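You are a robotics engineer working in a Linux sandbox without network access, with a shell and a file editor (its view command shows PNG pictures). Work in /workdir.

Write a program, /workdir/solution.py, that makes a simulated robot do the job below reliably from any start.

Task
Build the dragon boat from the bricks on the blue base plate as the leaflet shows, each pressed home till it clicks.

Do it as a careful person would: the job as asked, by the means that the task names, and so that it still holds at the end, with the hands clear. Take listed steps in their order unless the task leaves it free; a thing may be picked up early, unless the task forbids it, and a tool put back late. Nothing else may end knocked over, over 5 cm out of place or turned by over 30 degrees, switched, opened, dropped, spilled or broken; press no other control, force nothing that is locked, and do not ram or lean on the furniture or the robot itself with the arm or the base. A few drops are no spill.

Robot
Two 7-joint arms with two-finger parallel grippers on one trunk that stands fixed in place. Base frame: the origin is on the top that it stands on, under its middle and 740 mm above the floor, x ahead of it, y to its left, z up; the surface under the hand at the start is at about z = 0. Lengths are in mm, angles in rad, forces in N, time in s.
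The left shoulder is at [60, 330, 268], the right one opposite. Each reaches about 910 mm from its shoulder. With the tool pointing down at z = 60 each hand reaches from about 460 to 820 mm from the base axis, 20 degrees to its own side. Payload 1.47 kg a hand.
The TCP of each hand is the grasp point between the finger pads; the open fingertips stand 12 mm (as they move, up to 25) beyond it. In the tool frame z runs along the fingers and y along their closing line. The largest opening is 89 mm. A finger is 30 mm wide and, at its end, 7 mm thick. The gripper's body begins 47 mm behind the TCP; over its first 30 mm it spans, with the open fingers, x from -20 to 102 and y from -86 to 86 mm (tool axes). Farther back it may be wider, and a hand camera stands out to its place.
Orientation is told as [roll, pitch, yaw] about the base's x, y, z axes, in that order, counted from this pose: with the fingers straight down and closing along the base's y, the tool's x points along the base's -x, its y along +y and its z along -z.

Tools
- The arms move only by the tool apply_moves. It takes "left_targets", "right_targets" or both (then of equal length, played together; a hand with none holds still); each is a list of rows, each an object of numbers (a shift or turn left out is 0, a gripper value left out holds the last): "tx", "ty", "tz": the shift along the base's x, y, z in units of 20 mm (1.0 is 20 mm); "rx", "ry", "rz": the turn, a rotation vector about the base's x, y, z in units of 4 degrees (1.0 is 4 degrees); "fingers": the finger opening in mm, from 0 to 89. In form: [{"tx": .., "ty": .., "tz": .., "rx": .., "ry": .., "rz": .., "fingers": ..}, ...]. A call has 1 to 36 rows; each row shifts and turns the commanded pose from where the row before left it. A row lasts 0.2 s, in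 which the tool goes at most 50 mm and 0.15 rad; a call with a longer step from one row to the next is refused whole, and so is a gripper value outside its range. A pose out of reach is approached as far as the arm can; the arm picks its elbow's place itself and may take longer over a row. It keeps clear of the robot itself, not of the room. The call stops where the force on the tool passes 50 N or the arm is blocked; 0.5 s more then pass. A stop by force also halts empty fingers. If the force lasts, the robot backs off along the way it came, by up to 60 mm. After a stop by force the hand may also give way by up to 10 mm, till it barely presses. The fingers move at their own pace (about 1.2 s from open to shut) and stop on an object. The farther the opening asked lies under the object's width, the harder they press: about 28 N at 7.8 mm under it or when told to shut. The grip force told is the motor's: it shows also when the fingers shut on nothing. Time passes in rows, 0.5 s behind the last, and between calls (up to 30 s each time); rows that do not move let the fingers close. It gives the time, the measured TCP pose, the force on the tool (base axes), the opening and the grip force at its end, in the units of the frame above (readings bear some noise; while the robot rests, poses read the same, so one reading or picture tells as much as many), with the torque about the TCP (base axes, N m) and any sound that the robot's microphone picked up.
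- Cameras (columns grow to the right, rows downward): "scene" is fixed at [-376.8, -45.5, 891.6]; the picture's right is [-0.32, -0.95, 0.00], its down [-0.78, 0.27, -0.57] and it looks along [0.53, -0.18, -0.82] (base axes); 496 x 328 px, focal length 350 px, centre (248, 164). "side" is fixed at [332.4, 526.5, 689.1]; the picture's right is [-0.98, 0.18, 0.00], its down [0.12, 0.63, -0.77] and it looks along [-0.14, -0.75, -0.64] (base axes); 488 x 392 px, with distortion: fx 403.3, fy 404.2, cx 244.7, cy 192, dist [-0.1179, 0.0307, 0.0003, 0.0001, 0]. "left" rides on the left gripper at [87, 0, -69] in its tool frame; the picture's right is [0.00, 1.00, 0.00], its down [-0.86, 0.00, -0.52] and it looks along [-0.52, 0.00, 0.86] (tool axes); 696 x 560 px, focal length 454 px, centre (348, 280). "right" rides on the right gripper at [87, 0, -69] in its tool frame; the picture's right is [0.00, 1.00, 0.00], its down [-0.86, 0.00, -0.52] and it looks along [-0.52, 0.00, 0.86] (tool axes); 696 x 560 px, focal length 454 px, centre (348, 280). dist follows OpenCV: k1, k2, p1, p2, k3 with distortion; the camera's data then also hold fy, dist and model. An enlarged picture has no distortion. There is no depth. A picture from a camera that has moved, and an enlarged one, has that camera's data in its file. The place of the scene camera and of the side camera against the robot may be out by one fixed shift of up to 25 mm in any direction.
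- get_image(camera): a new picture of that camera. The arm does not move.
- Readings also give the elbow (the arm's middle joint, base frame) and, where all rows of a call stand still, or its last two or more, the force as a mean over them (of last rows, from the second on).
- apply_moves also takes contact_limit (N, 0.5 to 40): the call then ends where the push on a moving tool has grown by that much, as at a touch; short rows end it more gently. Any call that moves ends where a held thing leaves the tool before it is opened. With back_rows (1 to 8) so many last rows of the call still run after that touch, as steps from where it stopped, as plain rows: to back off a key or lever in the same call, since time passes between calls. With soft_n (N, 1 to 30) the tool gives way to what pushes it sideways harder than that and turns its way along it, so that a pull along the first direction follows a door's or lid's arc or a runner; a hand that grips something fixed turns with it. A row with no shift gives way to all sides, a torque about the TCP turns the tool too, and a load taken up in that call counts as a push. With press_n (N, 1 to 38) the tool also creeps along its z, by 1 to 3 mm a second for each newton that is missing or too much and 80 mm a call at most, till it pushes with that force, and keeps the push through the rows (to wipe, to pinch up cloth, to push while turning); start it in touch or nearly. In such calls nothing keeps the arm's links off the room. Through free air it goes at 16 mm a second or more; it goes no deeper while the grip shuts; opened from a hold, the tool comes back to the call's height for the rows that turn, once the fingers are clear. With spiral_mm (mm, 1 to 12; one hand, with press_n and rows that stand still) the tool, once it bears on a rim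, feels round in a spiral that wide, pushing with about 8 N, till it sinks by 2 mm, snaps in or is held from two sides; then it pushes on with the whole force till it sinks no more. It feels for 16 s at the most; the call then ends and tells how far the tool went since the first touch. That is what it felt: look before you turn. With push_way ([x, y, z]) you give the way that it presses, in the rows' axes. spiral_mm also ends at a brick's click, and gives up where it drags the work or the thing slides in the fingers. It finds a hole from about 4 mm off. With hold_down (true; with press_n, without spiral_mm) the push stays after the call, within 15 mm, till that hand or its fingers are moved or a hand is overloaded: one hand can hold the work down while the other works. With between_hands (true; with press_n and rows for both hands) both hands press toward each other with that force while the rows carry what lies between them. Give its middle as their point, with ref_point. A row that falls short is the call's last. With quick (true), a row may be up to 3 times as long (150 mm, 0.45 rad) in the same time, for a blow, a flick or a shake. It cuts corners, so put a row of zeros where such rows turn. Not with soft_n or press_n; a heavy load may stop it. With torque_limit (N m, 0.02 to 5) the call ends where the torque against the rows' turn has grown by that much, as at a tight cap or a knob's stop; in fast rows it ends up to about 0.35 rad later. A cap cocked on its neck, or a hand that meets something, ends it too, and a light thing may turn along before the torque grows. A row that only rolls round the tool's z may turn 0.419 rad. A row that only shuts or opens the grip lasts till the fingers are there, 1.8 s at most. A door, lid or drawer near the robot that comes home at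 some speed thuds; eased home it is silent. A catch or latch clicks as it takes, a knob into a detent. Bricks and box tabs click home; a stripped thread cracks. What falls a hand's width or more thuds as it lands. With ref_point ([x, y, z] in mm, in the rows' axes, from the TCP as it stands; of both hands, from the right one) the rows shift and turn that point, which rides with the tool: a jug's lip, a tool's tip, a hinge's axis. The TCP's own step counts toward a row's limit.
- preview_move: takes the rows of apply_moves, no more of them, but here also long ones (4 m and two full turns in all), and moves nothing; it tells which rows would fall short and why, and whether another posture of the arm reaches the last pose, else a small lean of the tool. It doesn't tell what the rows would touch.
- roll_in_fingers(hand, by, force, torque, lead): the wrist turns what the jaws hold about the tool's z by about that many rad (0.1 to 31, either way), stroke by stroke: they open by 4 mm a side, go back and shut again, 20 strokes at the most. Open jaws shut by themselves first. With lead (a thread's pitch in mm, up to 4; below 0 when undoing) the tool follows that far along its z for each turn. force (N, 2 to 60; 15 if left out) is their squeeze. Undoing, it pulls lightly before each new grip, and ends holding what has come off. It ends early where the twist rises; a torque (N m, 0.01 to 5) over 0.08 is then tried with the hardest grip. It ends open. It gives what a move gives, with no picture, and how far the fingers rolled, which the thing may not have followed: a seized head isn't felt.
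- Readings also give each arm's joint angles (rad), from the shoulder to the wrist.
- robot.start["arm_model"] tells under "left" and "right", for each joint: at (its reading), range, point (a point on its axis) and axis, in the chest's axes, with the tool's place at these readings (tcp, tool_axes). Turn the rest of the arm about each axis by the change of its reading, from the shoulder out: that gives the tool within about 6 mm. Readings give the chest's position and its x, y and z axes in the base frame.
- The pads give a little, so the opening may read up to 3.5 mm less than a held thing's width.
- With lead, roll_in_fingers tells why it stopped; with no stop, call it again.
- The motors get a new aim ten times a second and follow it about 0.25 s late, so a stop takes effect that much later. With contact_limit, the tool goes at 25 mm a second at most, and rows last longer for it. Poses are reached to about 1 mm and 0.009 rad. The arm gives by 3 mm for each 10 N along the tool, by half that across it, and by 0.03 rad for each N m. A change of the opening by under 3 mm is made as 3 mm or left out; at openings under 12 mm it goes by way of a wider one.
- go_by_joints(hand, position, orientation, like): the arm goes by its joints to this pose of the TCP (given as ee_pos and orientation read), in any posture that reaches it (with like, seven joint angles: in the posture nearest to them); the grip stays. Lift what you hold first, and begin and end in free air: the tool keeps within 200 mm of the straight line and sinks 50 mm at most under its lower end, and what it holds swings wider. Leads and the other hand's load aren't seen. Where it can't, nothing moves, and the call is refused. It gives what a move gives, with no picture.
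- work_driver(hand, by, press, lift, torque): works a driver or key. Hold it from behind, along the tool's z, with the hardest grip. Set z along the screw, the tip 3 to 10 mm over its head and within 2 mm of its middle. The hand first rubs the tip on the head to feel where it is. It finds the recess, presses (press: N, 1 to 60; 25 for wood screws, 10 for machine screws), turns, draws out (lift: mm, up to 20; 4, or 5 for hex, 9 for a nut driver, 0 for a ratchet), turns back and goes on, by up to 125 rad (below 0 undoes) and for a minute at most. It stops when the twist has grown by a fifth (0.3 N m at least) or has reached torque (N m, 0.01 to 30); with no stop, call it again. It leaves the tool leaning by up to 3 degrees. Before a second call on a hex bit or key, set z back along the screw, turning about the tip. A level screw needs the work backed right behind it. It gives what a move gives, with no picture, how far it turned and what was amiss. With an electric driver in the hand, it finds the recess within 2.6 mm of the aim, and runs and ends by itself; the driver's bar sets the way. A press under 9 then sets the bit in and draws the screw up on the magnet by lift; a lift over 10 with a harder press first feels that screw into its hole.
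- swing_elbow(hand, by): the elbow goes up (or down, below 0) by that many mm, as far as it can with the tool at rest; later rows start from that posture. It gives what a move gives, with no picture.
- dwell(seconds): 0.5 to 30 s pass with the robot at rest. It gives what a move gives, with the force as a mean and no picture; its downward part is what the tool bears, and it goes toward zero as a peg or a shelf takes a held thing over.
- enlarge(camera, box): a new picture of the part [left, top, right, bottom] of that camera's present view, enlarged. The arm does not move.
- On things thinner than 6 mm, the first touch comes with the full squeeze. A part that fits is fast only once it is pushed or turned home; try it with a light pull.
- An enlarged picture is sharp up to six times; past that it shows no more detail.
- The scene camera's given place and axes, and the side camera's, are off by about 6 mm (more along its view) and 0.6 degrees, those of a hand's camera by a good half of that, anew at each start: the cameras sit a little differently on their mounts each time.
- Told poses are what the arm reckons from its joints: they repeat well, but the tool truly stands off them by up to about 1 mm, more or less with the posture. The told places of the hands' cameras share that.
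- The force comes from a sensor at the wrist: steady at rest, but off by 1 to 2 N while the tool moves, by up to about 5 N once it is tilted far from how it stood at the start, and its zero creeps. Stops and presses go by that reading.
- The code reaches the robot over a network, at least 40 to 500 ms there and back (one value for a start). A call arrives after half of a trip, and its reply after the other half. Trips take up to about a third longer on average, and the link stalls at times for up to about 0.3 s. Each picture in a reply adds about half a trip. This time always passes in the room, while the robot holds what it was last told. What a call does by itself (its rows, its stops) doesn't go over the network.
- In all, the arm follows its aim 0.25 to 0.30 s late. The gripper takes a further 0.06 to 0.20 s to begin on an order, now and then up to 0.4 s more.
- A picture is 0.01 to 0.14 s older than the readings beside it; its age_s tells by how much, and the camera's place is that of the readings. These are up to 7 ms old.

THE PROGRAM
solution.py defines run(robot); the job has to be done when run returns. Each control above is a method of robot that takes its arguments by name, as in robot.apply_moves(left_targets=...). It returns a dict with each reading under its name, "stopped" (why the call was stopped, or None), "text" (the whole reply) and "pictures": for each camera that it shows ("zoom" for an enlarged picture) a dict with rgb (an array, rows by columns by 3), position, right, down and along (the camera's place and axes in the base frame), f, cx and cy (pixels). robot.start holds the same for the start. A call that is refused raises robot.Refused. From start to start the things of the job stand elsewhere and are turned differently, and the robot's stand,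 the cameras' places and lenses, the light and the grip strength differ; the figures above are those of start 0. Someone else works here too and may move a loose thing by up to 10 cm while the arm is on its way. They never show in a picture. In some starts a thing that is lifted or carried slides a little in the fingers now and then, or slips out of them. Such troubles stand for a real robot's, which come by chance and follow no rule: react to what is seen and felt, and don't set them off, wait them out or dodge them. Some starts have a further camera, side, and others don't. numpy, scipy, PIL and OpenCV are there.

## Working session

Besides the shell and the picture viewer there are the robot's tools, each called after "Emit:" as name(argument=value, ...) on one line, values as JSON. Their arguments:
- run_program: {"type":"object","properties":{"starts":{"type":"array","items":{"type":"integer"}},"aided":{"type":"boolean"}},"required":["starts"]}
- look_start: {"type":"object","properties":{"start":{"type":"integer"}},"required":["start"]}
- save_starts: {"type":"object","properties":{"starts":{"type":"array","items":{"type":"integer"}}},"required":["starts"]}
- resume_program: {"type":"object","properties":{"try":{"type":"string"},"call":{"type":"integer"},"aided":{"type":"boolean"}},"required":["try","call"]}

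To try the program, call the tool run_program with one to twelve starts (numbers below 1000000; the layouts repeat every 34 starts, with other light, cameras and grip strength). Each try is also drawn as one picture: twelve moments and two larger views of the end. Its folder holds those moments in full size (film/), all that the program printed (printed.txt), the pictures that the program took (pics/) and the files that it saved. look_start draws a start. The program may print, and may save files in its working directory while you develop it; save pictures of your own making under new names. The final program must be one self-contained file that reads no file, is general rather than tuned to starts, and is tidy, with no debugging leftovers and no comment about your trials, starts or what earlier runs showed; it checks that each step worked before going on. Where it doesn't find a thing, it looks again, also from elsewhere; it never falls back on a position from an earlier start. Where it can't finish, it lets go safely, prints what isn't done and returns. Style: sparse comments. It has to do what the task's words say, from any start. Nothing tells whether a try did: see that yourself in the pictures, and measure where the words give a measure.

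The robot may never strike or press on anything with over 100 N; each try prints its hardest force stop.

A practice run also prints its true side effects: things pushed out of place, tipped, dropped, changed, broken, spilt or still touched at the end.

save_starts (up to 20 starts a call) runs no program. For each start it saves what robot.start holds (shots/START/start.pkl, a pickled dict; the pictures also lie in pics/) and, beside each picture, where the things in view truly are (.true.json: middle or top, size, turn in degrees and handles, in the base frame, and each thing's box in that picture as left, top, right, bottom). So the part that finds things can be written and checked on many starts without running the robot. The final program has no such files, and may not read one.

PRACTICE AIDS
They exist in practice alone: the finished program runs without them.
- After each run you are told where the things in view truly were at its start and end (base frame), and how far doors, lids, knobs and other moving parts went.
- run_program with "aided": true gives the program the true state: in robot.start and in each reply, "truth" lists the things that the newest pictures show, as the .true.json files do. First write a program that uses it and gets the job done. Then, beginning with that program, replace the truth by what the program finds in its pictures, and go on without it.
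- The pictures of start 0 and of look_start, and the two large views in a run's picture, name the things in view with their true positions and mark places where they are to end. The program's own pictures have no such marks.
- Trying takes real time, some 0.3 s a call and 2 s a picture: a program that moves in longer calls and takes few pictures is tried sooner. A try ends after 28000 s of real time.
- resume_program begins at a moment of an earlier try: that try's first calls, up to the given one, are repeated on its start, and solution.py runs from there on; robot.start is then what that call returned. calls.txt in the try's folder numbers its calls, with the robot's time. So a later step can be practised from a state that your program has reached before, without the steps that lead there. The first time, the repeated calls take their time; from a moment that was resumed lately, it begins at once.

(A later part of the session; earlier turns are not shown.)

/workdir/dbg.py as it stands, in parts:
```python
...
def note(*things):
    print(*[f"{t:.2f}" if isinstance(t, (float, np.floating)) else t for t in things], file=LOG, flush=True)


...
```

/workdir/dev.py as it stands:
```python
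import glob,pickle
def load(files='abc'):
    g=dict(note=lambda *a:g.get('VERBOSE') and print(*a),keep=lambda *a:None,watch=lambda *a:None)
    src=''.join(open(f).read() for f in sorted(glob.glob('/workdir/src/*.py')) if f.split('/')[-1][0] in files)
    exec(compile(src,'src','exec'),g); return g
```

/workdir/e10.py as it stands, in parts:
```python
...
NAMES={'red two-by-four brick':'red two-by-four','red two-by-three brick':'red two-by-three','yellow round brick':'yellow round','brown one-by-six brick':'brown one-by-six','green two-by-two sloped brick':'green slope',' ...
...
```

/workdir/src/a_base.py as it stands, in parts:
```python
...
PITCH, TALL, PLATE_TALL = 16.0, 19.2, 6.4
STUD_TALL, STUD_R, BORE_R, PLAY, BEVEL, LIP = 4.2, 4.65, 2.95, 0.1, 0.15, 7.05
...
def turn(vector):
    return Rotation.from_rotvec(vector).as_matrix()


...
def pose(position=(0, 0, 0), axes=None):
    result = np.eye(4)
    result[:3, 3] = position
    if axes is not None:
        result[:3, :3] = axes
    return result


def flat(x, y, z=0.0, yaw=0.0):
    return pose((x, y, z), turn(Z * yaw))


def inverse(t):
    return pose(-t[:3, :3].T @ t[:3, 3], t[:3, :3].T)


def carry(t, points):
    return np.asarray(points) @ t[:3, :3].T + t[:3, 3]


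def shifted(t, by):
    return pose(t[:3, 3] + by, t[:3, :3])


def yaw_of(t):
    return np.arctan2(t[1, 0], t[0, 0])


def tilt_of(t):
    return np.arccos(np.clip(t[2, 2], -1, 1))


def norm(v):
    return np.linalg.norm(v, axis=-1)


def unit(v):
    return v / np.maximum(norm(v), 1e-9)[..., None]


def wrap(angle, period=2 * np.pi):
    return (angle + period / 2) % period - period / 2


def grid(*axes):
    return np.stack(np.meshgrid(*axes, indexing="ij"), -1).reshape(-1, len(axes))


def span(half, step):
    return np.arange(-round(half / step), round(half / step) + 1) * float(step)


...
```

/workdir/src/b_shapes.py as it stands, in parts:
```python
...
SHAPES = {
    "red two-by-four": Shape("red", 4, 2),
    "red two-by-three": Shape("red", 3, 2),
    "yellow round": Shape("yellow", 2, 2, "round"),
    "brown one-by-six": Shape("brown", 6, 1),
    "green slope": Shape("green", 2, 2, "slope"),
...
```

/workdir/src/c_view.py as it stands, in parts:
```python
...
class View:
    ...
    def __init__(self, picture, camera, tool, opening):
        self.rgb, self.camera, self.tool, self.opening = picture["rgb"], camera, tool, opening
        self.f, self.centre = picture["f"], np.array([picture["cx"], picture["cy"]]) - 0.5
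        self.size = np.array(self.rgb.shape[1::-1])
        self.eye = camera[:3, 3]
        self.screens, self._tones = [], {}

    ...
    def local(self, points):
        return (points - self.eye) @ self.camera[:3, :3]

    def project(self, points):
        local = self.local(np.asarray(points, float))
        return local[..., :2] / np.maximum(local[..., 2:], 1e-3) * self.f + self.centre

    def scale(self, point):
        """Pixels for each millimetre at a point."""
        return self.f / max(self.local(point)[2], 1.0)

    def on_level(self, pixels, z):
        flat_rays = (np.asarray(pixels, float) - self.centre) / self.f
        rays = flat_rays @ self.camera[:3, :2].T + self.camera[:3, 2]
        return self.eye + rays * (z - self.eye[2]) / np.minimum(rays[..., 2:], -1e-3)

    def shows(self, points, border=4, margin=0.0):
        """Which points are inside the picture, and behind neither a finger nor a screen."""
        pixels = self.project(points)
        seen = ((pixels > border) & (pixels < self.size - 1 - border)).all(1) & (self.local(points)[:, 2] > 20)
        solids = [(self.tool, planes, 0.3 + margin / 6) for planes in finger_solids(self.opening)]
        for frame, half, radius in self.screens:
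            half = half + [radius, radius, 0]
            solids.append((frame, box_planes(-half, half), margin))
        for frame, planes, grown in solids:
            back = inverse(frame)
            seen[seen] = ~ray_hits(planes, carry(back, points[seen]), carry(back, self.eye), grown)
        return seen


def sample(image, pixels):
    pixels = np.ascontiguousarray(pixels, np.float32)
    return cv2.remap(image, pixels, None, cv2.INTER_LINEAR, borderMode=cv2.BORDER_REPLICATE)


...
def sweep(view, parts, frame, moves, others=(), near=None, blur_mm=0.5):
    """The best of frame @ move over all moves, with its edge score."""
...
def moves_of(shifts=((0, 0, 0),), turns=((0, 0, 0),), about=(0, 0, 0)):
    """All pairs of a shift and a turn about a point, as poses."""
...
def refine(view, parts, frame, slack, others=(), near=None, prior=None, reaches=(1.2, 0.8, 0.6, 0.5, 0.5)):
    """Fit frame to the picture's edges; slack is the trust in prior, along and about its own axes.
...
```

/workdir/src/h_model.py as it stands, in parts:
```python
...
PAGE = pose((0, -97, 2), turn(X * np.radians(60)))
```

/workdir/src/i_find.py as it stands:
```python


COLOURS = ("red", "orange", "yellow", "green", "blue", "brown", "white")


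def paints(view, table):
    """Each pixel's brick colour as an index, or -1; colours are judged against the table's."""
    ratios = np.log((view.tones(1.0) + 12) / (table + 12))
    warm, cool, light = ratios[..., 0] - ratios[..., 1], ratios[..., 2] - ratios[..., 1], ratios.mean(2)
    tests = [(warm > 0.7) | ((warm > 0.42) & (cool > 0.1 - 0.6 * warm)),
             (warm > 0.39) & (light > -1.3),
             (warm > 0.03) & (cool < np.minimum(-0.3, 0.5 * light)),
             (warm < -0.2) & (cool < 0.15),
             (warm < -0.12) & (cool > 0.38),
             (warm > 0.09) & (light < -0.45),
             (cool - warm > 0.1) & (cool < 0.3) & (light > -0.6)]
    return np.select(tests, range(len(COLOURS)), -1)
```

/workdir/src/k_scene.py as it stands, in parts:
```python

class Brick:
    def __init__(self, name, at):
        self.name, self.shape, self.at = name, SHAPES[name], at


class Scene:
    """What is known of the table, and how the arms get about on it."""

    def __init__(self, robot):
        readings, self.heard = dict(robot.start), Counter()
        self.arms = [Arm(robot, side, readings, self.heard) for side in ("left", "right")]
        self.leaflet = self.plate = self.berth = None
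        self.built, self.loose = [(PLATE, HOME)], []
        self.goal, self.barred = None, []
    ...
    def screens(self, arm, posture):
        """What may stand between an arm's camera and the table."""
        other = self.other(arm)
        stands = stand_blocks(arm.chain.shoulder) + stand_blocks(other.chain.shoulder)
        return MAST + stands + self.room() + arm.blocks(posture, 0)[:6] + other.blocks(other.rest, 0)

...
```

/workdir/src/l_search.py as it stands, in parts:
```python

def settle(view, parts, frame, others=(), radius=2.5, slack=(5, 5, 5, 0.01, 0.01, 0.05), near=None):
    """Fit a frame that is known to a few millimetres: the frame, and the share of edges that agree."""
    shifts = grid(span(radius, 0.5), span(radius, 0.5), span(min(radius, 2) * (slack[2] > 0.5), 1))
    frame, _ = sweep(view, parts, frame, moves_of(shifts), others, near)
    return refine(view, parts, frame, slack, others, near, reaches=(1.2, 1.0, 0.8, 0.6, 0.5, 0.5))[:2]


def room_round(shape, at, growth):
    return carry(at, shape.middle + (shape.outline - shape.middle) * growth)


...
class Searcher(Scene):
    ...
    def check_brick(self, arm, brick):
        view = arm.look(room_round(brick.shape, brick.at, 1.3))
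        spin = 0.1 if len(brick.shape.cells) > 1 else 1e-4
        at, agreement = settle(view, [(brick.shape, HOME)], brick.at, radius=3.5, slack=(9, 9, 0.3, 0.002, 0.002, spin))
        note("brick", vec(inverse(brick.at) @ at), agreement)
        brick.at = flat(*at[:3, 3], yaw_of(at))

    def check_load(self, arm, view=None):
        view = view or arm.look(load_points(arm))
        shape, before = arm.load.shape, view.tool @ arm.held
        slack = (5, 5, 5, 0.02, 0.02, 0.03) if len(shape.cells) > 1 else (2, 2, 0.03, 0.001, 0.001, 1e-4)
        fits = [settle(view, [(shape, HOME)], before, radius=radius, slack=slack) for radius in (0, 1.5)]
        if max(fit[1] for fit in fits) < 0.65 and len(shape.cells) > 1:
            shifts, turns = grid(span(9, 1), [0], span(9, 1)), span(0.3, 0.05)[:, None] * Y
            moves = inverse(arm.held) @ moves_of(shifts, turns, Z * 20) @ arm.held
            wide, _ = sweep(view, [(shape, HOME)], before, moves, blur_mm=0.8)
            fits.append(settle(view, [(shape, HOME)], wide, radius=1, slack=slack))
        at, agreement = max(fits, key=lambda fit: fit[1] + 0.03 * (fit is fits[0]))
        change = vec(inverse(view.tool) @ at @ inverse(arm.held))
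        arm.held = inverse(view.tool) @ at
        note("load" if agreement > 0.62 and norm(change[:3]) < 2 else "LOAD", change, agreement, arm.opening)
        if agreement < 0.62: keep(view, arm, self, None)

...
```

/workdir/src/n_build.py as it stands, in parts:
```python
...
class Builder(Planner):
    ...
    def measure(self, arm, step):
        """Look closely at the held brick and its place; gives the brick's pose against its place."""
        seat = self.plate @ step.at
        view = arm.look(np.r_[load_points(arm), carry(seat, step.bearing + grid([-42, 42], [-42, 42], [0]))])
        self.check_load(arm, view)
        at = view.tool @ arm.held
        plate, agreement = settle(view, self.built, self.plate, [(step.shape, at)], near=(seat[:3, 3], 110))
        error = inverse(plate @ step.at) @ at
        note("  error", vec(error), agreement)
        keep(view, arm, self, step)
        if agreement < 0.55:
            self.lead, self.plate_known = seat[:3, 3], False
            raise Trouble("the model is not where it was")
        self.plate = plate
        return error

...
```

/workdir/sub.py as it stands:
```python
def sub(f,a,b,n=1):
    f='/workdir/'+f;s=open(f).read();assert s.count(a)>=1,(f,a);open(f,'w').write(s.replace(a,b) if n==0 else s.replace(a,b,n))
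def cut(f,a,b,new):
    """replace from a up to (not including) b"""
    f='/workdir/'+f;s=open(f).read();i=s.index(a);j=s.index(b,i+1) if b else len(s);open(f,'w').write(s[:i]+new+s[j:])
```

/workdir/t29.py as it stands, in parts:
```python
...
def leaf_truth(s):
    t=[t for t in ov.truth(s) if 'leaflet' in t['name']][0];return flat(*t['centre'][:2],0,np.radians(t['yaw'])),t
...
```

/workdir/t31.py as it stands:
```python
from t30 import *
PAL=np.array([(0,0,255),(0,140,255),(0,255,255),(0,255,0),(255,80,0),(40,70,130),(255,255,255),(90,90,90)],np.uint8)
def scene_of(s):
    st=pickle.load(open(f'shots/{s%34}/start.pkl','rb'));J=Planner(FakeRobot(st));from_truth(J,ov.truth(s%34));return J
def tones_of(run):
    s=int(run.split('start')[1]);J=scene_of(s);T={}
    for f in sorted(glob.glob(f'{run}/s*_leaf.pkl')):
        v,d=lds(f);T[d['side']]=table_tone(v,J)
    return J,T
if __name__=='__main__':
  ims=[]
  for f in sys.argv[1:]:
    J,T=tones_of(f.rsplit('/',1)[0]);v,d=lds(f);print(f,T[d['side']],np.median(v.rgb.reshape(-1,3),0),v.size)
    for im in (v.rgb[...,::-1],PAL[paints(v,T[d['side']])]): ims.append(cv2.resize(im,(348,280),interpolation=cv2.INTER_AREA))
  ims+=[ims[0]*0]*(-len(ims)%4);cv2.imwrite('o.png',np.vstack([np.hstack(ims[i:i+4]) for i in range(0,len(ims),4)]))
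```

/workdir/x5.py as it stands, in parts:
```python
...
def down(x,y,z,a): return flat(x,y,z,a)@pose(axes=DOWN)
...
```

```bash
cd /workdir && cat >> src/i_find.py <<'EOF'


# How dark the leaflet's page is, in squares of 20 mm.
INK = """
233333233310000000000 211122111220001200011 110011110112001100011 277311586103231234300 148972467414663365321
111211113210132355552 211133111320003300022 134311131011220003200 166511153144730316500 124641145446641355200
211133112322211232211 111111000116432134431 115311031028996399983 232213252012586388772 454534554122122222222"""


def find_leaflet(view):
    """The leaflet's pose on the table, and how well its page matches the picture."""
    ink = np.array([int(digit) for digit in "".join(INK.split())], np.float32)[:, None]
    points = carry(PAGE, grid(np.arange(290, 0, -20), span(200, 20), [0])[:, [1, 0, 2]])
    dark = -np.log(cv2.GaussianBlur(view.rgb.min(2).astype(np.float32), (0, 0), 6) + 30)
    clear = view.clear(lambda pixels: view.eye + 400 * unit(view.on_level(pixels, 0) - view.eye)).astype(np.float32)
    clear[[0, -1]] = clear[:, [0, -1]] = 0

    def best(xs, ys, yaws):
        places, found = grid(xs, ys, [0]), []
        for yaw in yaws:
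            pixels = view.project(carry(flat(0, 0, 0, yaw), points)[:, None] + places)
            weight, tones = sample(clear, pixels), sample(dark, pixels)
            count = weight.sum(0) + 1e-6
            a, b = (values - (weight * values).sum(0) / count for values in (ink, tones))
            match = (weight * a * b).sum(0) / np.sqrt((weight * a * a).sum(0) * (weight * b * b + 2e-3).sum(0) + 1e-6)
            match *= np.minimum(1, count / (0.7 * len(points)))
            found.append((match.max(), *places[match.argmax(), :2], yaw))
        return max(found)

    _, x, y, yaw = best(np.arange(300, 800, 14), span(460, 14), span(1.2, 0.07) - np.pi / 2)
    match, x, y, yaw = best(x + span(14, 2), y + span(14, 2), yaw + span(0.08, 0.01))
    return flat(x, y, 0, yaw), match


def hull_of(view, shape, at):
    return cv2.convexHull(view.project(carry(at, shape.outline)).clip(-4000, 4000).astype(np.float32))[:, 0]


def cover(view, parts, grown=0.0):
    """The pixels that parts [(shape, pose)] take up, grown by so many millimetres."""
    mask = np.zeros(view.size[::-1], np.uint8)
    for shape, at in parts:
        if view.local(at[:3, 3])[2] > 40:
            hull = hull_of(view, shape, at).round().astype(np.int32)
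            cv2.fillConvexPoly(mask, hull, 1)
            cv2.polylines(mask, [hull], True, 1, int(1 + 2 * grown * view.scale(at[:3, 3])))
    return mask > 0


def evidence(view, labels, colour, known, grown):
    """For each pixel: 1 where it has the colour and no known part explains that, -1 where such a brick can't be."""
    signs = np.where((labels < 0) | (labels == COLOURS.index("blue")), -1, 0).astype(np.float32)
    own = labels == COLOURS.index(colour)
    signs[own] = ~cover(view, [part for part in known if part[0].colour == colour], grown)[own]
    return signs * view.clear()


def blobs(view, mask):
    """The patches of a mask that could be bricks, largest first: area, middle and outline, at a brick's height."""
    width = int(np.clip(4 * view.scale(view.on_level(view.size / 2, 0)), 2, 25))
    mask = cv2.morphologyEx(mask.astype(np.uint8), cv2.MORPH_OPEN, np.ones((width, width), np.uint8))
    found = []
    for contour in cv2.findContours(mask, cv2.RETR_EXTERNAL, cv2.CHAIN_APPROX_NONE)[0]:
        outline = view.on_level(cv2.convexHull(contour)[:, 0], 12)
        middle = view.on_level(contour[:, 0].mean(0), 12)
        area = (cv2.contourArea(contour) + len(contour) / 2) / view.scale(middle) ** 2
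        found += [(area, middle, outline)] * (area > 55)
    return sorted(found, key=lambda blob: -blob[0])


def rests(shape):
    """The poses in which a brick can lie on the table, upright first."""
    downs = [-Z, Z, Y] + [-X] * (shape.symmetry < 4)
    if shape.form == "slope":
        downs += [-Y, unit(np.array([TALL + STUD_TALL - LIP, 0, shape.half[0] + PITCH / 2 - STUD_R]))]
    elif shape.form == "round" and len(shape.cells) > 1:
        downs += [turn(Z * roll) @ Y for roll in (0.4, 0.8, 1.2)]
    return [resting(shape, down) for down in downs]


def resting(shape, down):
    """A brick on the table, over the origin, with one of its own directions pointing down."""
    axis = np.cross(down, -Z) if norm(down[:2]) > 1e-6 else X
    at = pose(axes=turn(unit(axis) * np.arccos(np.clip(-down[2], -1, 1))))
    return shifted(at, -np.r_[carry(at, shape.middle)[:2], carry(at, shape.outline)[:, 2].min()])


def matches(view, signs, blob, options):
    """Move each option (shape, pose) across the blob to where it covers most: score, share of its area, pose."""
    _, middle, outline = blob
    reach = max(norm(shape.half) for shape, _ in options)
    zoom = np.clip(28 / reach, 0.3, 1.5) / view.scale(middle)
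    pixels = view.project(outline) * zoom
    border = (reach + 12) * view.scale(middle) * zoom
    corner, size = pixels.min(0) - border, (np.ptp(pixels, axis=0) + 2 * border).astype(int)
    signs = cv2.warpAffine(cv2.GaussianBlur(signs, (0, 0), 0.4 / zoom), np.c_[np.eye(2) * zoom, -corner], size)
    found = []
    for shape, at in options:
        hull = hull_of(view, shape, at) * zoom
        low = hull.min(0)
        kernel = np.zeros(np.minimum(np.ptp(hull, axis=0) + 2, size).astype(int)[::-1], np.uint8)
        cv2.fillConvexPoly(kernel, (16 * (hull - low)).astype(np.int32), 1, shift=4)
        _, score, _, place = cv2.minMaxLoc(cv2.matchTemplate(signs, kernel.astype(np.float32), cv2.TM_CCORR))
        centre = carry(at, shape.middle)
        moved = view.on_level(view.project(centre) + (corner + place - low) / zoom, centre[2])
        found.append((score / (zoom * view.scale(middle)) ** 2, score / kernel.sum(), shifted(at, moved - centre)))
    return found


def settle(view, parts, frame, others=(), radius=2.5, slack=(5, 5, 5, 0.01, 0.01, 0.05), near=None, spin=0.0):
    """Fit a frame that is known to a few millimetres: the frame, the share of edges that agree, and their number."""
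    shifts = grid(span(radius, 0.5), span(radius, 0.5), span(min(radius, 2) * (slack[2] > 0.5), 1))
    frame, _ = sweep(view, parts, frame, moves_of(shifts, span(spin, 0.04)[:, None] * Z), others, near)
    return refine(view, parts, frame, slack, others, near, reaches=(1.2, 1.0, 0.8, 0.6, 0.5, 0.5))


def settle_lying(view, shape, at, others=(), radius=2.5, spin=0.0):
    """The same for a brick that lies on something level."""
    frame = flat(*carry(at, shape.middle))
    slack = (9, 9, 0.3, 0.002, 0.002, 1e-4 if len(shape.cells) == 1 and tilt_of(at) < 0.1 else 0.1)
    fitted, agreement, count = settle(view, [(shape, inverse(frame) @ at)], frame, others, radius, slack, spin=spin)
    return flat(*fitted[:3, 3], yaw_of(fitted)) @ inverse(frame) @ at, agreement, count


def fill(view, signs, shape, at):
    """How much of a brick's outline in the picture speaks for it, and how much against it."""
    inside = signs[cover(view, [(shape, at)])]
    area = max(cv2.contourArea(hull_of(view, shape, at)), len(inside), 1)
    return (inside > 0).sum() / area, (inside < 0).sum() / area


class Brick:
    def __init__(self, name, at, agreement=1.0):
        self.name, self.shape, self.at, self.agreement = name, SHAPES[name], at, agreement


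def recognise(view, signs, blob, names, others):
    """The brick on the table that explains a blob best, or None."""
    options = []
    for name in names:
        shape = SHAPES[name]
        for rest in rests(shape):
            turns = np.pi * 2 / shape.symmetry if abs(rest[2, 2]) > 0.9 else np.pi * 2
            step = turns if len(shape.cells) == 1 and abs(rest[2, 2]) > 0.9 else 0.1
            options += [(name, rest, yaw) for yaw in np.arange(0, turns, step)]
    found = matches(view, signs, blob, [(SHAPES[name], flat(*blob[1][:2], 0, yaw) @ rest) for name, rest, yaw in options])
    most, tried, fits = max(score for score, _, _ in found), [], []
    for k in np.argsort([-score for score, _, _ in found]):
        (name, rest, yaw), (score, _, at) = options[k], found[k]
        if score < (0.5 if tilt_of(rest) < 0.1 else 0.8) * most:
            continue
        alike = [angle for other, angle in tried if other is rest]
        if len(alike) > 5 or any(abs(wrap(yaw - angle)) < (0.25 if SHAPES[name].form == "round" else 0.9) for angle in alike):
            continue
        tried.append((rest, yaw))
        at, agreement, count = settle_lying(view, SHAPES[name], at, others, 2.5, 0.12)
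        good, bad = fill(view, signs, SHAPES[name], at)
        if good > 0.4 and bad < 0.35:
            fits.append(((agreement - 0.35) * count ** 0.7 * (1 - bad), Brick(name, at, agreement), good, bad))
    fits.sort(key=lambda fit: -fit[0])
    note("  fits", *[f"{b.name} t{np.degrees(tilt_of(b.at)):.0f} {s:.0f} a{b.agreement:.2f} g{g:.2f} b{x:.2f};" for s, b, g, x in fits[:3]])
    return fits[0][1] if fits else None
EOF
python - <<'EOF'
from sub import *
cut('src/k_scene.py','class Brick','class Scene','')
cut('src/l_search.py','def settle(','def room_round','')
sub('src/l_search.py','at, agreement = settle(','at, agreement, _ = settle(',0)
sub('src/l_search.py','at, agreement = max(fits','at, agreement, _ = max(fits')
sub('src/n_build.py','plate, agreement = settle(','plate, agreement, _ = settle(')
sub('src/c_view.py','''def sample(image''','''    def clear(self, points_of=None):
        """Which pixels show the table, or points found for them, unscreened."""
        if points_of or self._clear is None:
            rows, columns = (np.arange(2, length, 4) for length in self.size[::-1])
            pixels = grid(rows, columns)[:, ::-1]
            seen = self.shows(points_of(pixels) if points_of else self.on_level(pixels, 5), 0, 5)
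            self._clear = cv2.resize(seen.reshape(len(rows), -1).astype(np.uint8), self.size, interpolation=cv2.INTER_NEAREST)
        return self._clear > 0


def sample(image''')
sub('src/c_view.py','        return seen\n\n\n    def clear','        return seen\n\n    def clear')
sub('src/c_view.py','self.screens, self._tones = [], {}','self.screens, self._tones, self._clear = [], {}, None')
EOF
cat > t33.py <<'EOF'
from t31 import *
for f in sorted(glob.glob('runs/026*/s*_leaf.pkl')+glob.glob('runs/039*/s*_leaf.pkl')+glob.glob('runs/037*/s*_leaf.pkl')+glob.glob('runs/037*/s*_rest.pkl')):
    v,d=lds(f);L,t=leaf_truth(int(f.split('start')[1].split('/')[0]));t0=time.time()
    v.screens=v.screens[:11]
    at,m=find_leaflet(v);e=inverse(L)@at;print(f,'%.2f'%m,e[:2,3].round(),'%.1f'%np.degrees(yaw_of(e)),'%.1fs'%(time.time()-t0))
EOF
python t33.py
```

```text
runs/026_start0/s003_leaf.pkl 0.89 [ 1. -1.] 0.5 1.3s
runs/026_start0/s004_leaf.pkl 0.92 [ 1. -1.] 0.5 1.2s
runs/026_start2/s003_leaf.pkl 0.89 [3. 4.] 0.1 1.2s
runs/026_start2/s004_leaf.pkl 0.92 [-1.  2.] 0.1 1.2s
runs/026_start3/s003_leaf.pkl 0.91 [ 6. -0.] 0.1 1.2s
runs/026_start3/s004_leaf.pkl 0.91 [ 2. -0.] 0.1 1.2s
runs/037_start1/s001_rest.pkl 0.91 [6. 1.] 0.1 1.2s
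runs/037_start1/s002_rest.pkl 0.42 [2. 1.] 0.1 1.3s
runs/037_start1/s003_leaf.pkl 0.93 [ 2. -1.] 0.1 1.3s
runs/037_start1/s004_leaf.pkl 0.93 [ 2. -1.] 0.1 1.2s
runs/037_start4/s001_rest.pkl 0.91 [5. 2.] 0.7 1.2s
runs/037_start4/s002_rest.pkl 0.75 [-1.  4.] 0.7 1.2s
runs/037_start4/s003_leaf.pkl 0.94 [3. 2.] 0.7 1.3s
runs/037_start4/s004_leaf.pkl 0.92 [-1.  2.] 0.7 1.2s
runs/037_start6/s001_rest.pkl 0.80 [ 5. -1.] -0.4 1.2s
runs/037_start6/s002_rest.pkl 0.88 [1. 1.] -0.4 1.2s
runs/037_start6/s003_leaf.pkl 0.92 [ 3. -1.] -0.4 1.3s
runs/037_start6/s004_leaf.pkl 0.93 [3. 1.] -0.4 1.3s
runs/039_start2/s003_leaf.pkl 0.89 [3. 1.] 0.1 1.3s
runs/039_start2/s004_leaf.pkl 0.92 [-1. -1.] 0.1 1.2s
runs/039_start9/s003_leaf.pkl 0.93 [ 5. -4.] 0.3 1.2s
runs/039_start9/s004_leaf.pkl 0.93 [ 5. -2.] 0.3 1.3s
```

```bash
cd /workdir && python - <<'EOF'
from sub import *
cut('src/c_view.py','    def clear(','def sample','''    def clear(self, level=5):
        """Which pixels look down to a level unscreened."""
        if level not in self._clear:
            rows, columns = (np.arange(2, length, 4) for length in self.size[::-1])
            seen = self.shows(self.on_level(grid(rows, columns)[:, ::-1], level), 0, 5).reshape(len(rows), -1)
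            self._clear[level] = cv2.resize(seen.astype(np.uint8), self.size, interpolation=cv2.INTER_NEAREST) > 0
        return self._clear[level]


''')
sub('src/c_view.py','[], {}, None','[], {}, {}')
sub('src/i_find.py','view.clear(lambda pixels: view.eye + 400 * unit(view.on_level(pixels, 0) - view.eye))','view.clear(130)')
EOF
cat > t34.py <<'EOF'
from t31 import *
import dev
G=recognise.__globals__
def tp(t): return flat(*t['centre'][:2],0,np.radians(t['yaw']))
for run in sys.argv[1:]:
    J,T=tones_of(run)
    for f in sorted(glob.glob(run+'/s*_zoom.pkl')):
        v,d=lds(f);c=v.on_level(v.size/2,12);t=min([t for t in d['truth'] if t['name'] in NAMES],key=lambda t:norm(t['centre']-c));name=NAMES[t['name']];col=SHAPES[name].colour
        t0=time.time();lab=paints(v,T[d['side']]);sg=evidence(v,lab,col,[],0);bl=blobs(v,sg>0)
        if not bl: print(f,name,'NO BLOB');continue
        b=min(bl,key=lambda b:norm(b[1]-t['centre']));L=[];G['note']=lambda *a:L.append(' '.join(a[1:]))
        r=recognise(v,sg,b,[n for n in SHAPES if SHAPES[n].colour==col],[])
        if r is None: print(f,name,'NONE',b[0]);continue
        e=inverse(tp(t))@r.at;dy=np.degrees(wrap(yaw_of(e),2*np.pi/r.shape.symmetry))*(col!='white')
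        ok=r.name==name and abs(np.degrees(tilt_of(r.at))-t.get('tilt',0))<10 and abs(dy)<4 and norm(e[:2,3])<8
        print('ok ' if ok else 'BAD',f[5:-9],name[:14],e[:2,3].round(),'%.0f %.1fs'%(dy,time.time()-t0),L[0].replace('two-by-','').replace('one-by-','').replace(col+' ',''))
EOF
python t34.py runs/026_start0 runs/026_start3 > o1.txt & python t34.py runs/039_start9 runs/037_start6 > o2.txt; wait; cat o1.txt o2.txt | cut -c1-170
```

```text
Traceback (most recent call last):
  File "/workdir/t34.py", line 9, in <module>
    t0=time.time();lab=paints(v,T[d['side']]);sg=evidence(v,lab,col,[],0);bl=blobs(v,sg>0)
                                                                             ~~~~~^^^^^^^^
  File "src", line 1064, in blobs
TypeError: can't multiply sequence by non-int of type 'numpy.bool'
Traceback (most recent call last):
  File "/workdir/t34.py", line 9, in <module>
    t0=time.time();lab=paints(v,T[d['side']]);sg=evidence(v,lab,col,[],0);bl=blobs(v,sg>0)
                                                                             ~~~~~^^^^^^^^
  File "src", line 1064, in blobs
TypeError: can't multiply sequence by non-int of type 'numpy.bool'
```

```bash
cd /workdir && python - <<'EOF'
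from sub import *
sub('src/i_find.py','''        found += [(area, middle, outline)] * (area > 55)
''','''        if area > 55:
            found.append((area, middle, outline))
''')
EOF
export OMP_NUM_THREADS=1 OPENBLAS_NUM_THREADS=1; python t34.py runs/026_start0 runs/026_start3 > o1.txt & python t34.py runs/039_start9 runs/037_start6 > o2.txt; wait; cat o1.txt o2.txt | cut -c1-170
```

```text
ok  026_start0/s007 red two-by-fou [-3.  0.] 0 0.9s four t0 42 a0.92 g0.94 b0.04; three t0 36 a0.92 g0.95 b0.04; four t180 15 a0.89 g0.93 b0.05;
ok  026_start0/s008 red two-by-fou [-2.  1.] 0 1.1s four t0 43 a0.94 g0.93 b0.06; four t0 43 a0.94 g0.93 b0.06; three t0 37 a0.95 g0.94 b0.05;
ok  026_start0/s009 red two-by-thr [2. 1.] -0 0.7s three t0 36 a0.90 g0.88 b0.05; four t0 19 a0.67 g0.69 b0.26; three t180 9 a0.65 g0.87 b0.06;
ok  026_start0/s010 red two-by-thr [-2. -1.] 0 0.6s three t0 35 a0.90 g0.95 b0.04; four t0 18 a0.65 g0.72 b0.27; three t180 9 a0.70 g0.94 b0.04;
ok  026_start0/s011 yellow round [-2. -2.] 0 1.9s round t0 25 a0.91 g0.94 b0.05; round t0 25 a0.89 g0.94 b0.05; round t180 7 a0.73 g0.92 b0.07;
ok  026_start0/s012 brown one-by-s [-0.  2.] -0 0.3s six t0 33 a0.96 g0.83 b0.17; six t180 13 a0.94 g0.83 b0.17;
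ok  026_start0/s013 green slope [2. 1.] -0 1.3s slope t0 20 a0.91 g0.87 b0.12; two t0 6 a0.47 g0.86 b0.14; slope t140 3 a0.49 g0.84 b0.16;
ok  026_start0/s014 green two-by-t [1. 2.] -0 1.1s two t0 30 a0.98 g0.91 b0.09; slope t0 16 a0.76 g0.91 b0.09; slope t0 15 a0.76 g0.91 b0.09;
ok  026_start0/s015 green two-by-t [-0.  3.] 0 1.0s three t0 38 a0.95 g0.96 b0.04; two t0 28 a0.91 g0.96 b0.03; slope t0 19 a0.82 g0.96 b0.04;
ok  026_start0/s016 orange slope [-2. -0.] 0 1.0s slope t0 23 a0.97 g0.87 b0.09; slope t180 5 a0.59 g0.82 b0.12; slope t180 3 a0.52 g0.78 b0.16;
ok  026_start0/s017 white round [-3. -1.] -0 0.4s round t0 13 a0.89 g0.89 b0.11; round t180 9 a0.88 g0.88 b0.12; round t90 2 a0.45 g0.81 b0.19;
ok  026_start3/s007 red two-by-thr [4. 2.] -0 0.7s three t0 36 a0.89 g0.92 b0.03; four t0 20 a0.66 g0.71 b0.25; three t180 7 a0.57 g0.90 b0.04;
ok  026_start3/s008 yellow round [-1.  5.] -1 1.9s round t0 24 a0.88 g0.93 b0.06; round t0 24 a0.88 g0.93 b0.06; round t180 4 a0.59 g0.91 b0.08;
ok  026_start3/s009 brown one-by-s [-2.  2.] 0 0.3s six t0 32 a0.84 g0.88 b0.12; six t180 10 a0.66 g0.88 b0.12;
ok  026_start3/s010 green slope [2. 3.] -0 1.4s slope t0 23 a0.94 g0.97 b0.03; two t0 8 a0.52 g0.93 b0.07; slope t180 4 a0.55 g0.93 b0.07;
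ok  026_start3/s011 green two-by-t [-1. -3.] 0 1.5s two t0 30 a0.95 g0.94 b0.06; slope t0 16 a0.75 g0.95 b0.05; slope t0 15 a0.74 g0.95 b0.05;
ok  026_start3/s012 green two-by-t [1. 3.] -0 1.2s three t0 36 a0.99 g0.89 b0.11; three t180 3 a0.51 g0.88 b0.12; slope t180 2 a0.46 g0.95 b0.05;
ok  026_start3/s013 white round [ 1. -5.] 0 0.4s round t0 7 a0.67 g0.85 b0.15; round t180 4 a0.57 g0.83 b0.17; round t90 1 a0.41 g0.85 b0.15;
ok  026_start3/s014 white round [3. 4.] -0 0.4s round t0 8 a0.68 g0.87 b0.13; round t180 6 a0.69 g0.84 b0.16; round t90 0 a0.38 g0.86 b0.14;
ok  026_start3/s016 red two-by-fou [-0.  1.] 0 0.8s four t0 46 a0.94 g0.86 b0.05; three t0 35 a0.89 g0.85 b0.05; four t180 10 a0.70 g0.85 b0.05;
BAD 026_start3/s017 red two-by-fou [  0. -64.] -22 0.7s four t0 45 a0.93 g0.85 b0.03; four t0 39 a0.89 g0.91 b0.03; three t0 34 a0.87 g0.86 b0.02;
ok  026_start3/s018 red two-by-thr [1. 1.] -0 0.7s three t0 31 a0.83 g0.80 b0.03; three t180 9 a0.68 g0.79 b0.04; three t90 2 a0.41 g0.89 b0.08;
ok  026_start3/s019 brown one-by-s [ 0. -1.] -0 0.3s six t0 33 a0.95 g0.79 b0.19; six t180 14 a0.94 g0.78 b0.21;
ok  026_start3/s020 orange slope [-1.  1.] -0 1.0s slope t0 20 a0.88 g0.89 b0.06; slope t180 5 a0.62 g0.87 b0.07; slope t140 5 a0.57 g0.88 b0.06;
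BAD 026_start3/s023 white round [-547.  108.] 0 0.4s round t180 -3 a0.13 g0.89 b0.04; round t90 -3 a0.14 g0.87 b0.05; round t90 -4 a0.13 g0.91 b0.05;
ok  039_start9/s007 red two-by-thr [0. 3.] 0 0.8s three t0 40 a0.95 g0.86 b0.01; four t0 23 a0.70 g0.67 b0.15; three t180 14 a0.80 g0.85 b0.02;
ok  039_start9/s008 yellow round [2. 2.] -1 1.9s round t0 26 a0.92 g0.95 b0.04; round t0 26 a0.92 g0.95 b0.04; round t180 5 a0.64 g0.93 b0.07;
ok  039_start9/s009 brown one-by-s [2. 3.] 0 0.4s six t0 44 a0.96 g0.94 b0.04; six t180 16 a0.79 g0.93 b0.05; six t90 -2 a0.30 g0.80 b0.19;
ok  039_start9/s010 brown one-by-s [ 2. -3.] 1 0.3s six t0 31 a0.91 g0.73 b0.27; six t180 9 a0.68 g0.72 b0.27;
ok  039_start9/s011 green slope [3. 2.] -0 0.8s slope t0 23 a0.95 g0.94 b0.06; two t0 8 a0.56 g0.75 b0.25; slope t140 5 a0.56 g0.95 b0.05;
ok  039_start9/s012 green two-by-t [ 3. -2.] -0 1.4s two t0 28 a0.94 g0.91 b0.09; slope t0 13 a0.71 g0.91 b0.09; slope t0 13 a0.70 g0.90 b0.10;
ok  039_start9/s013 green two-by-t [-1. -3.] -0 0.9s three t0 39 a0.96 g0.95 b0.05; three t180 12 a0.81 g0.94 b0.06; slope t0 10 a0.62 g0.94 b0.06;
ok  039_start9/s014 orange slope [1. 3.] 0 1.1s slope t0 23 a0.95 g0.73 b0.09; slope t180 5 a0.63 g0.66 b0.19; slope t180 4 a0.55 g0.66 b0.20;
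ok  039_start9/s016 red two-by-fou [4. 1.] 0 0.8s four t0 39 a0.88 g0.92 b0.06; three t0 32 a0.87 g0.93 b0.05; four t180 10 a0.73 g0.91 b0.08;
ok  039_start9/s017 red two-by-fou [-5.  0.] 0 0.8s four t0 43 a0.89 g0.94 b0.02; four t180 10 a0.64 g0.92 b0.03; three t180 5 a0.50 g0.98 b0.01;
ok  039_start9/s018 red two-by-thr [5. 2.] 0 0.7s three t0 32 a0.86 g0.91 b0.06; four t0 18 a0.66 g0.73 b0.25; three t180 8 a0.66 g0.90 b0.07;
ok  039_start9/s019 white round [-3.  2.] -0 0.2s round t0 10 a0.81 g0.80 b0.20; round t180 8 a0.83 g0.79 b0.21;
ok  039_start9/s020 white round [ 5. -0.] 0 0.2s round t0 -1 a0.31 g0.66 b0.34;
ok  037_start6/s007 red two-by-fou [-3. -1.] -0 0.9s four t0 46 a0.95 g0.95 b0.03; three t0 35 a0.89 g0.95 b0.03; four t180 8 a0.61 g0.94 b0.04;
ok  037_start6/s008 red two-by-thr [ 1. -3.] 0 0.8s three t0 33 a0.94 g0.88 b0.10; four t0 17 a0.69 g0.67 b0.32; three t180 9 a0.84 g0.88 b0.11;
ok  037_start6/s009 yellow round [1. 3.] -0 1.7s round t0 24 a0.94 g0.92 b0.08; round t180 7 a0.79 g0.90 b0.10; round t180 7 a0.78 g0.90 b0.10;
ok  037_start6/s010 brown one-by-s [-0.  4.] -1 0.3s six t0 35 a0.87 g0.90 b0.10; six t180 13 a0.71 g0.89 b0.11;
ok  037_start6/s011 brown one-by-s [2. 3.] -0 0.5s six t0 42 a0.95 g0.94 b0.05; six t0 42 a0.95 g0.94 b0.05; six t180 19 a0.88 g0.92 b0.07;
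ok  037_start6/s012 green slope [-0. -3.] -0 1.1s slope t0 22 a0.94 g0.90 b0.10; two t0 10 a0.56 g0.88 b0.12; slope t0 7 a0.54 g0.89 b0.11;
ok  037_start6/s013 green two-by-t [ 1. -3.] -0 1.4s two t0 32 a0.99 g0.95 b0.05; slope t0 19 a0.82 g0.95 b0.05; slope t0 18 a0.81 g0.95 b0.05;
ok  037_start6/s014 green two-by-t [1. 3.] -0 1.5s three t0 32 a0.91 g0.87 b0.13; three t180 9 a0.72 g0.86 b0.14; slope t180 4 a0.51 g0.96 b0.04;
ok  037_start6/s015 orange slope [-3. -2.] -0 0.7s slope t0 22 a0.91 g0.89 b0.08; slope t0 3 a0.45 g0.79 b0.18; slope t180 3 a0.52 g0.84 b0.09;
ok  037_start6/s016 white round [-3.  2.] 0 0.2s round t0 12 a0.89 g0.81 b0.19; round t180 7 a0.82 g0.80 b0.20;
ok  037_start6/s017 white round [-3.  2.] -0 0.3s round t0 13 a0.91 g0.86 b0.14; round t180 9 a0.86 g0.85 b0.15; round t90 2 a0.47 g0.76 b0.24;
```

```bash
cd /workdir && grep -A2 -e 'STEP white' runs/039_start*/log.txt | grep brick; grep -n -A40 'STEP white round left 2.40' runs/039_start2/log.txt | grep -e kept | head -3; python - <<'EOF'
from t31 import *
ims=[]
for f in ['039_start9/s020','026_start3/s013','026_start3/s014']:
    v,d=lds(f'runs/{f}_zoom.pkl');c=v.on_level(v.size/2,12);t=min([t for t in d['truth'] if t['name'] in NAMES],key=lambda t:norm(t['centre']-c))
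    u=v.project(np.array(t['centre'],float)).astype(int);im=v.rgb[u[1]-70:u[1]+70,u[0]-70:u[0]+70,::-1];ims.append(cv2.resize(im,(420,420),interpolation=cv2.INTER_CUBIC))
cv2.imwrite('o.png',np.hstack(ims))
EOF
```

```text
runs/039_start2/log.txt-brick [ 0.27 -0.38 -0.03 -0.12  0.15  0.  ] 0.97
runs/039_start2/log.txt-brick [-0.44 -0.95  0.26  0.12 -0.08 -0.  ] 0.95
runs/039_start9/log.txt-brick [-0.09 -1.05  0.2  -0.16  0.11  0.  ] 0.92
runs/039_start9/log.txt-brick [-0.81  0.38  0.16  0.25  0.12  0.  ] 0.98
406-   kept 55
409-   kept 56
411-   kept 57
```

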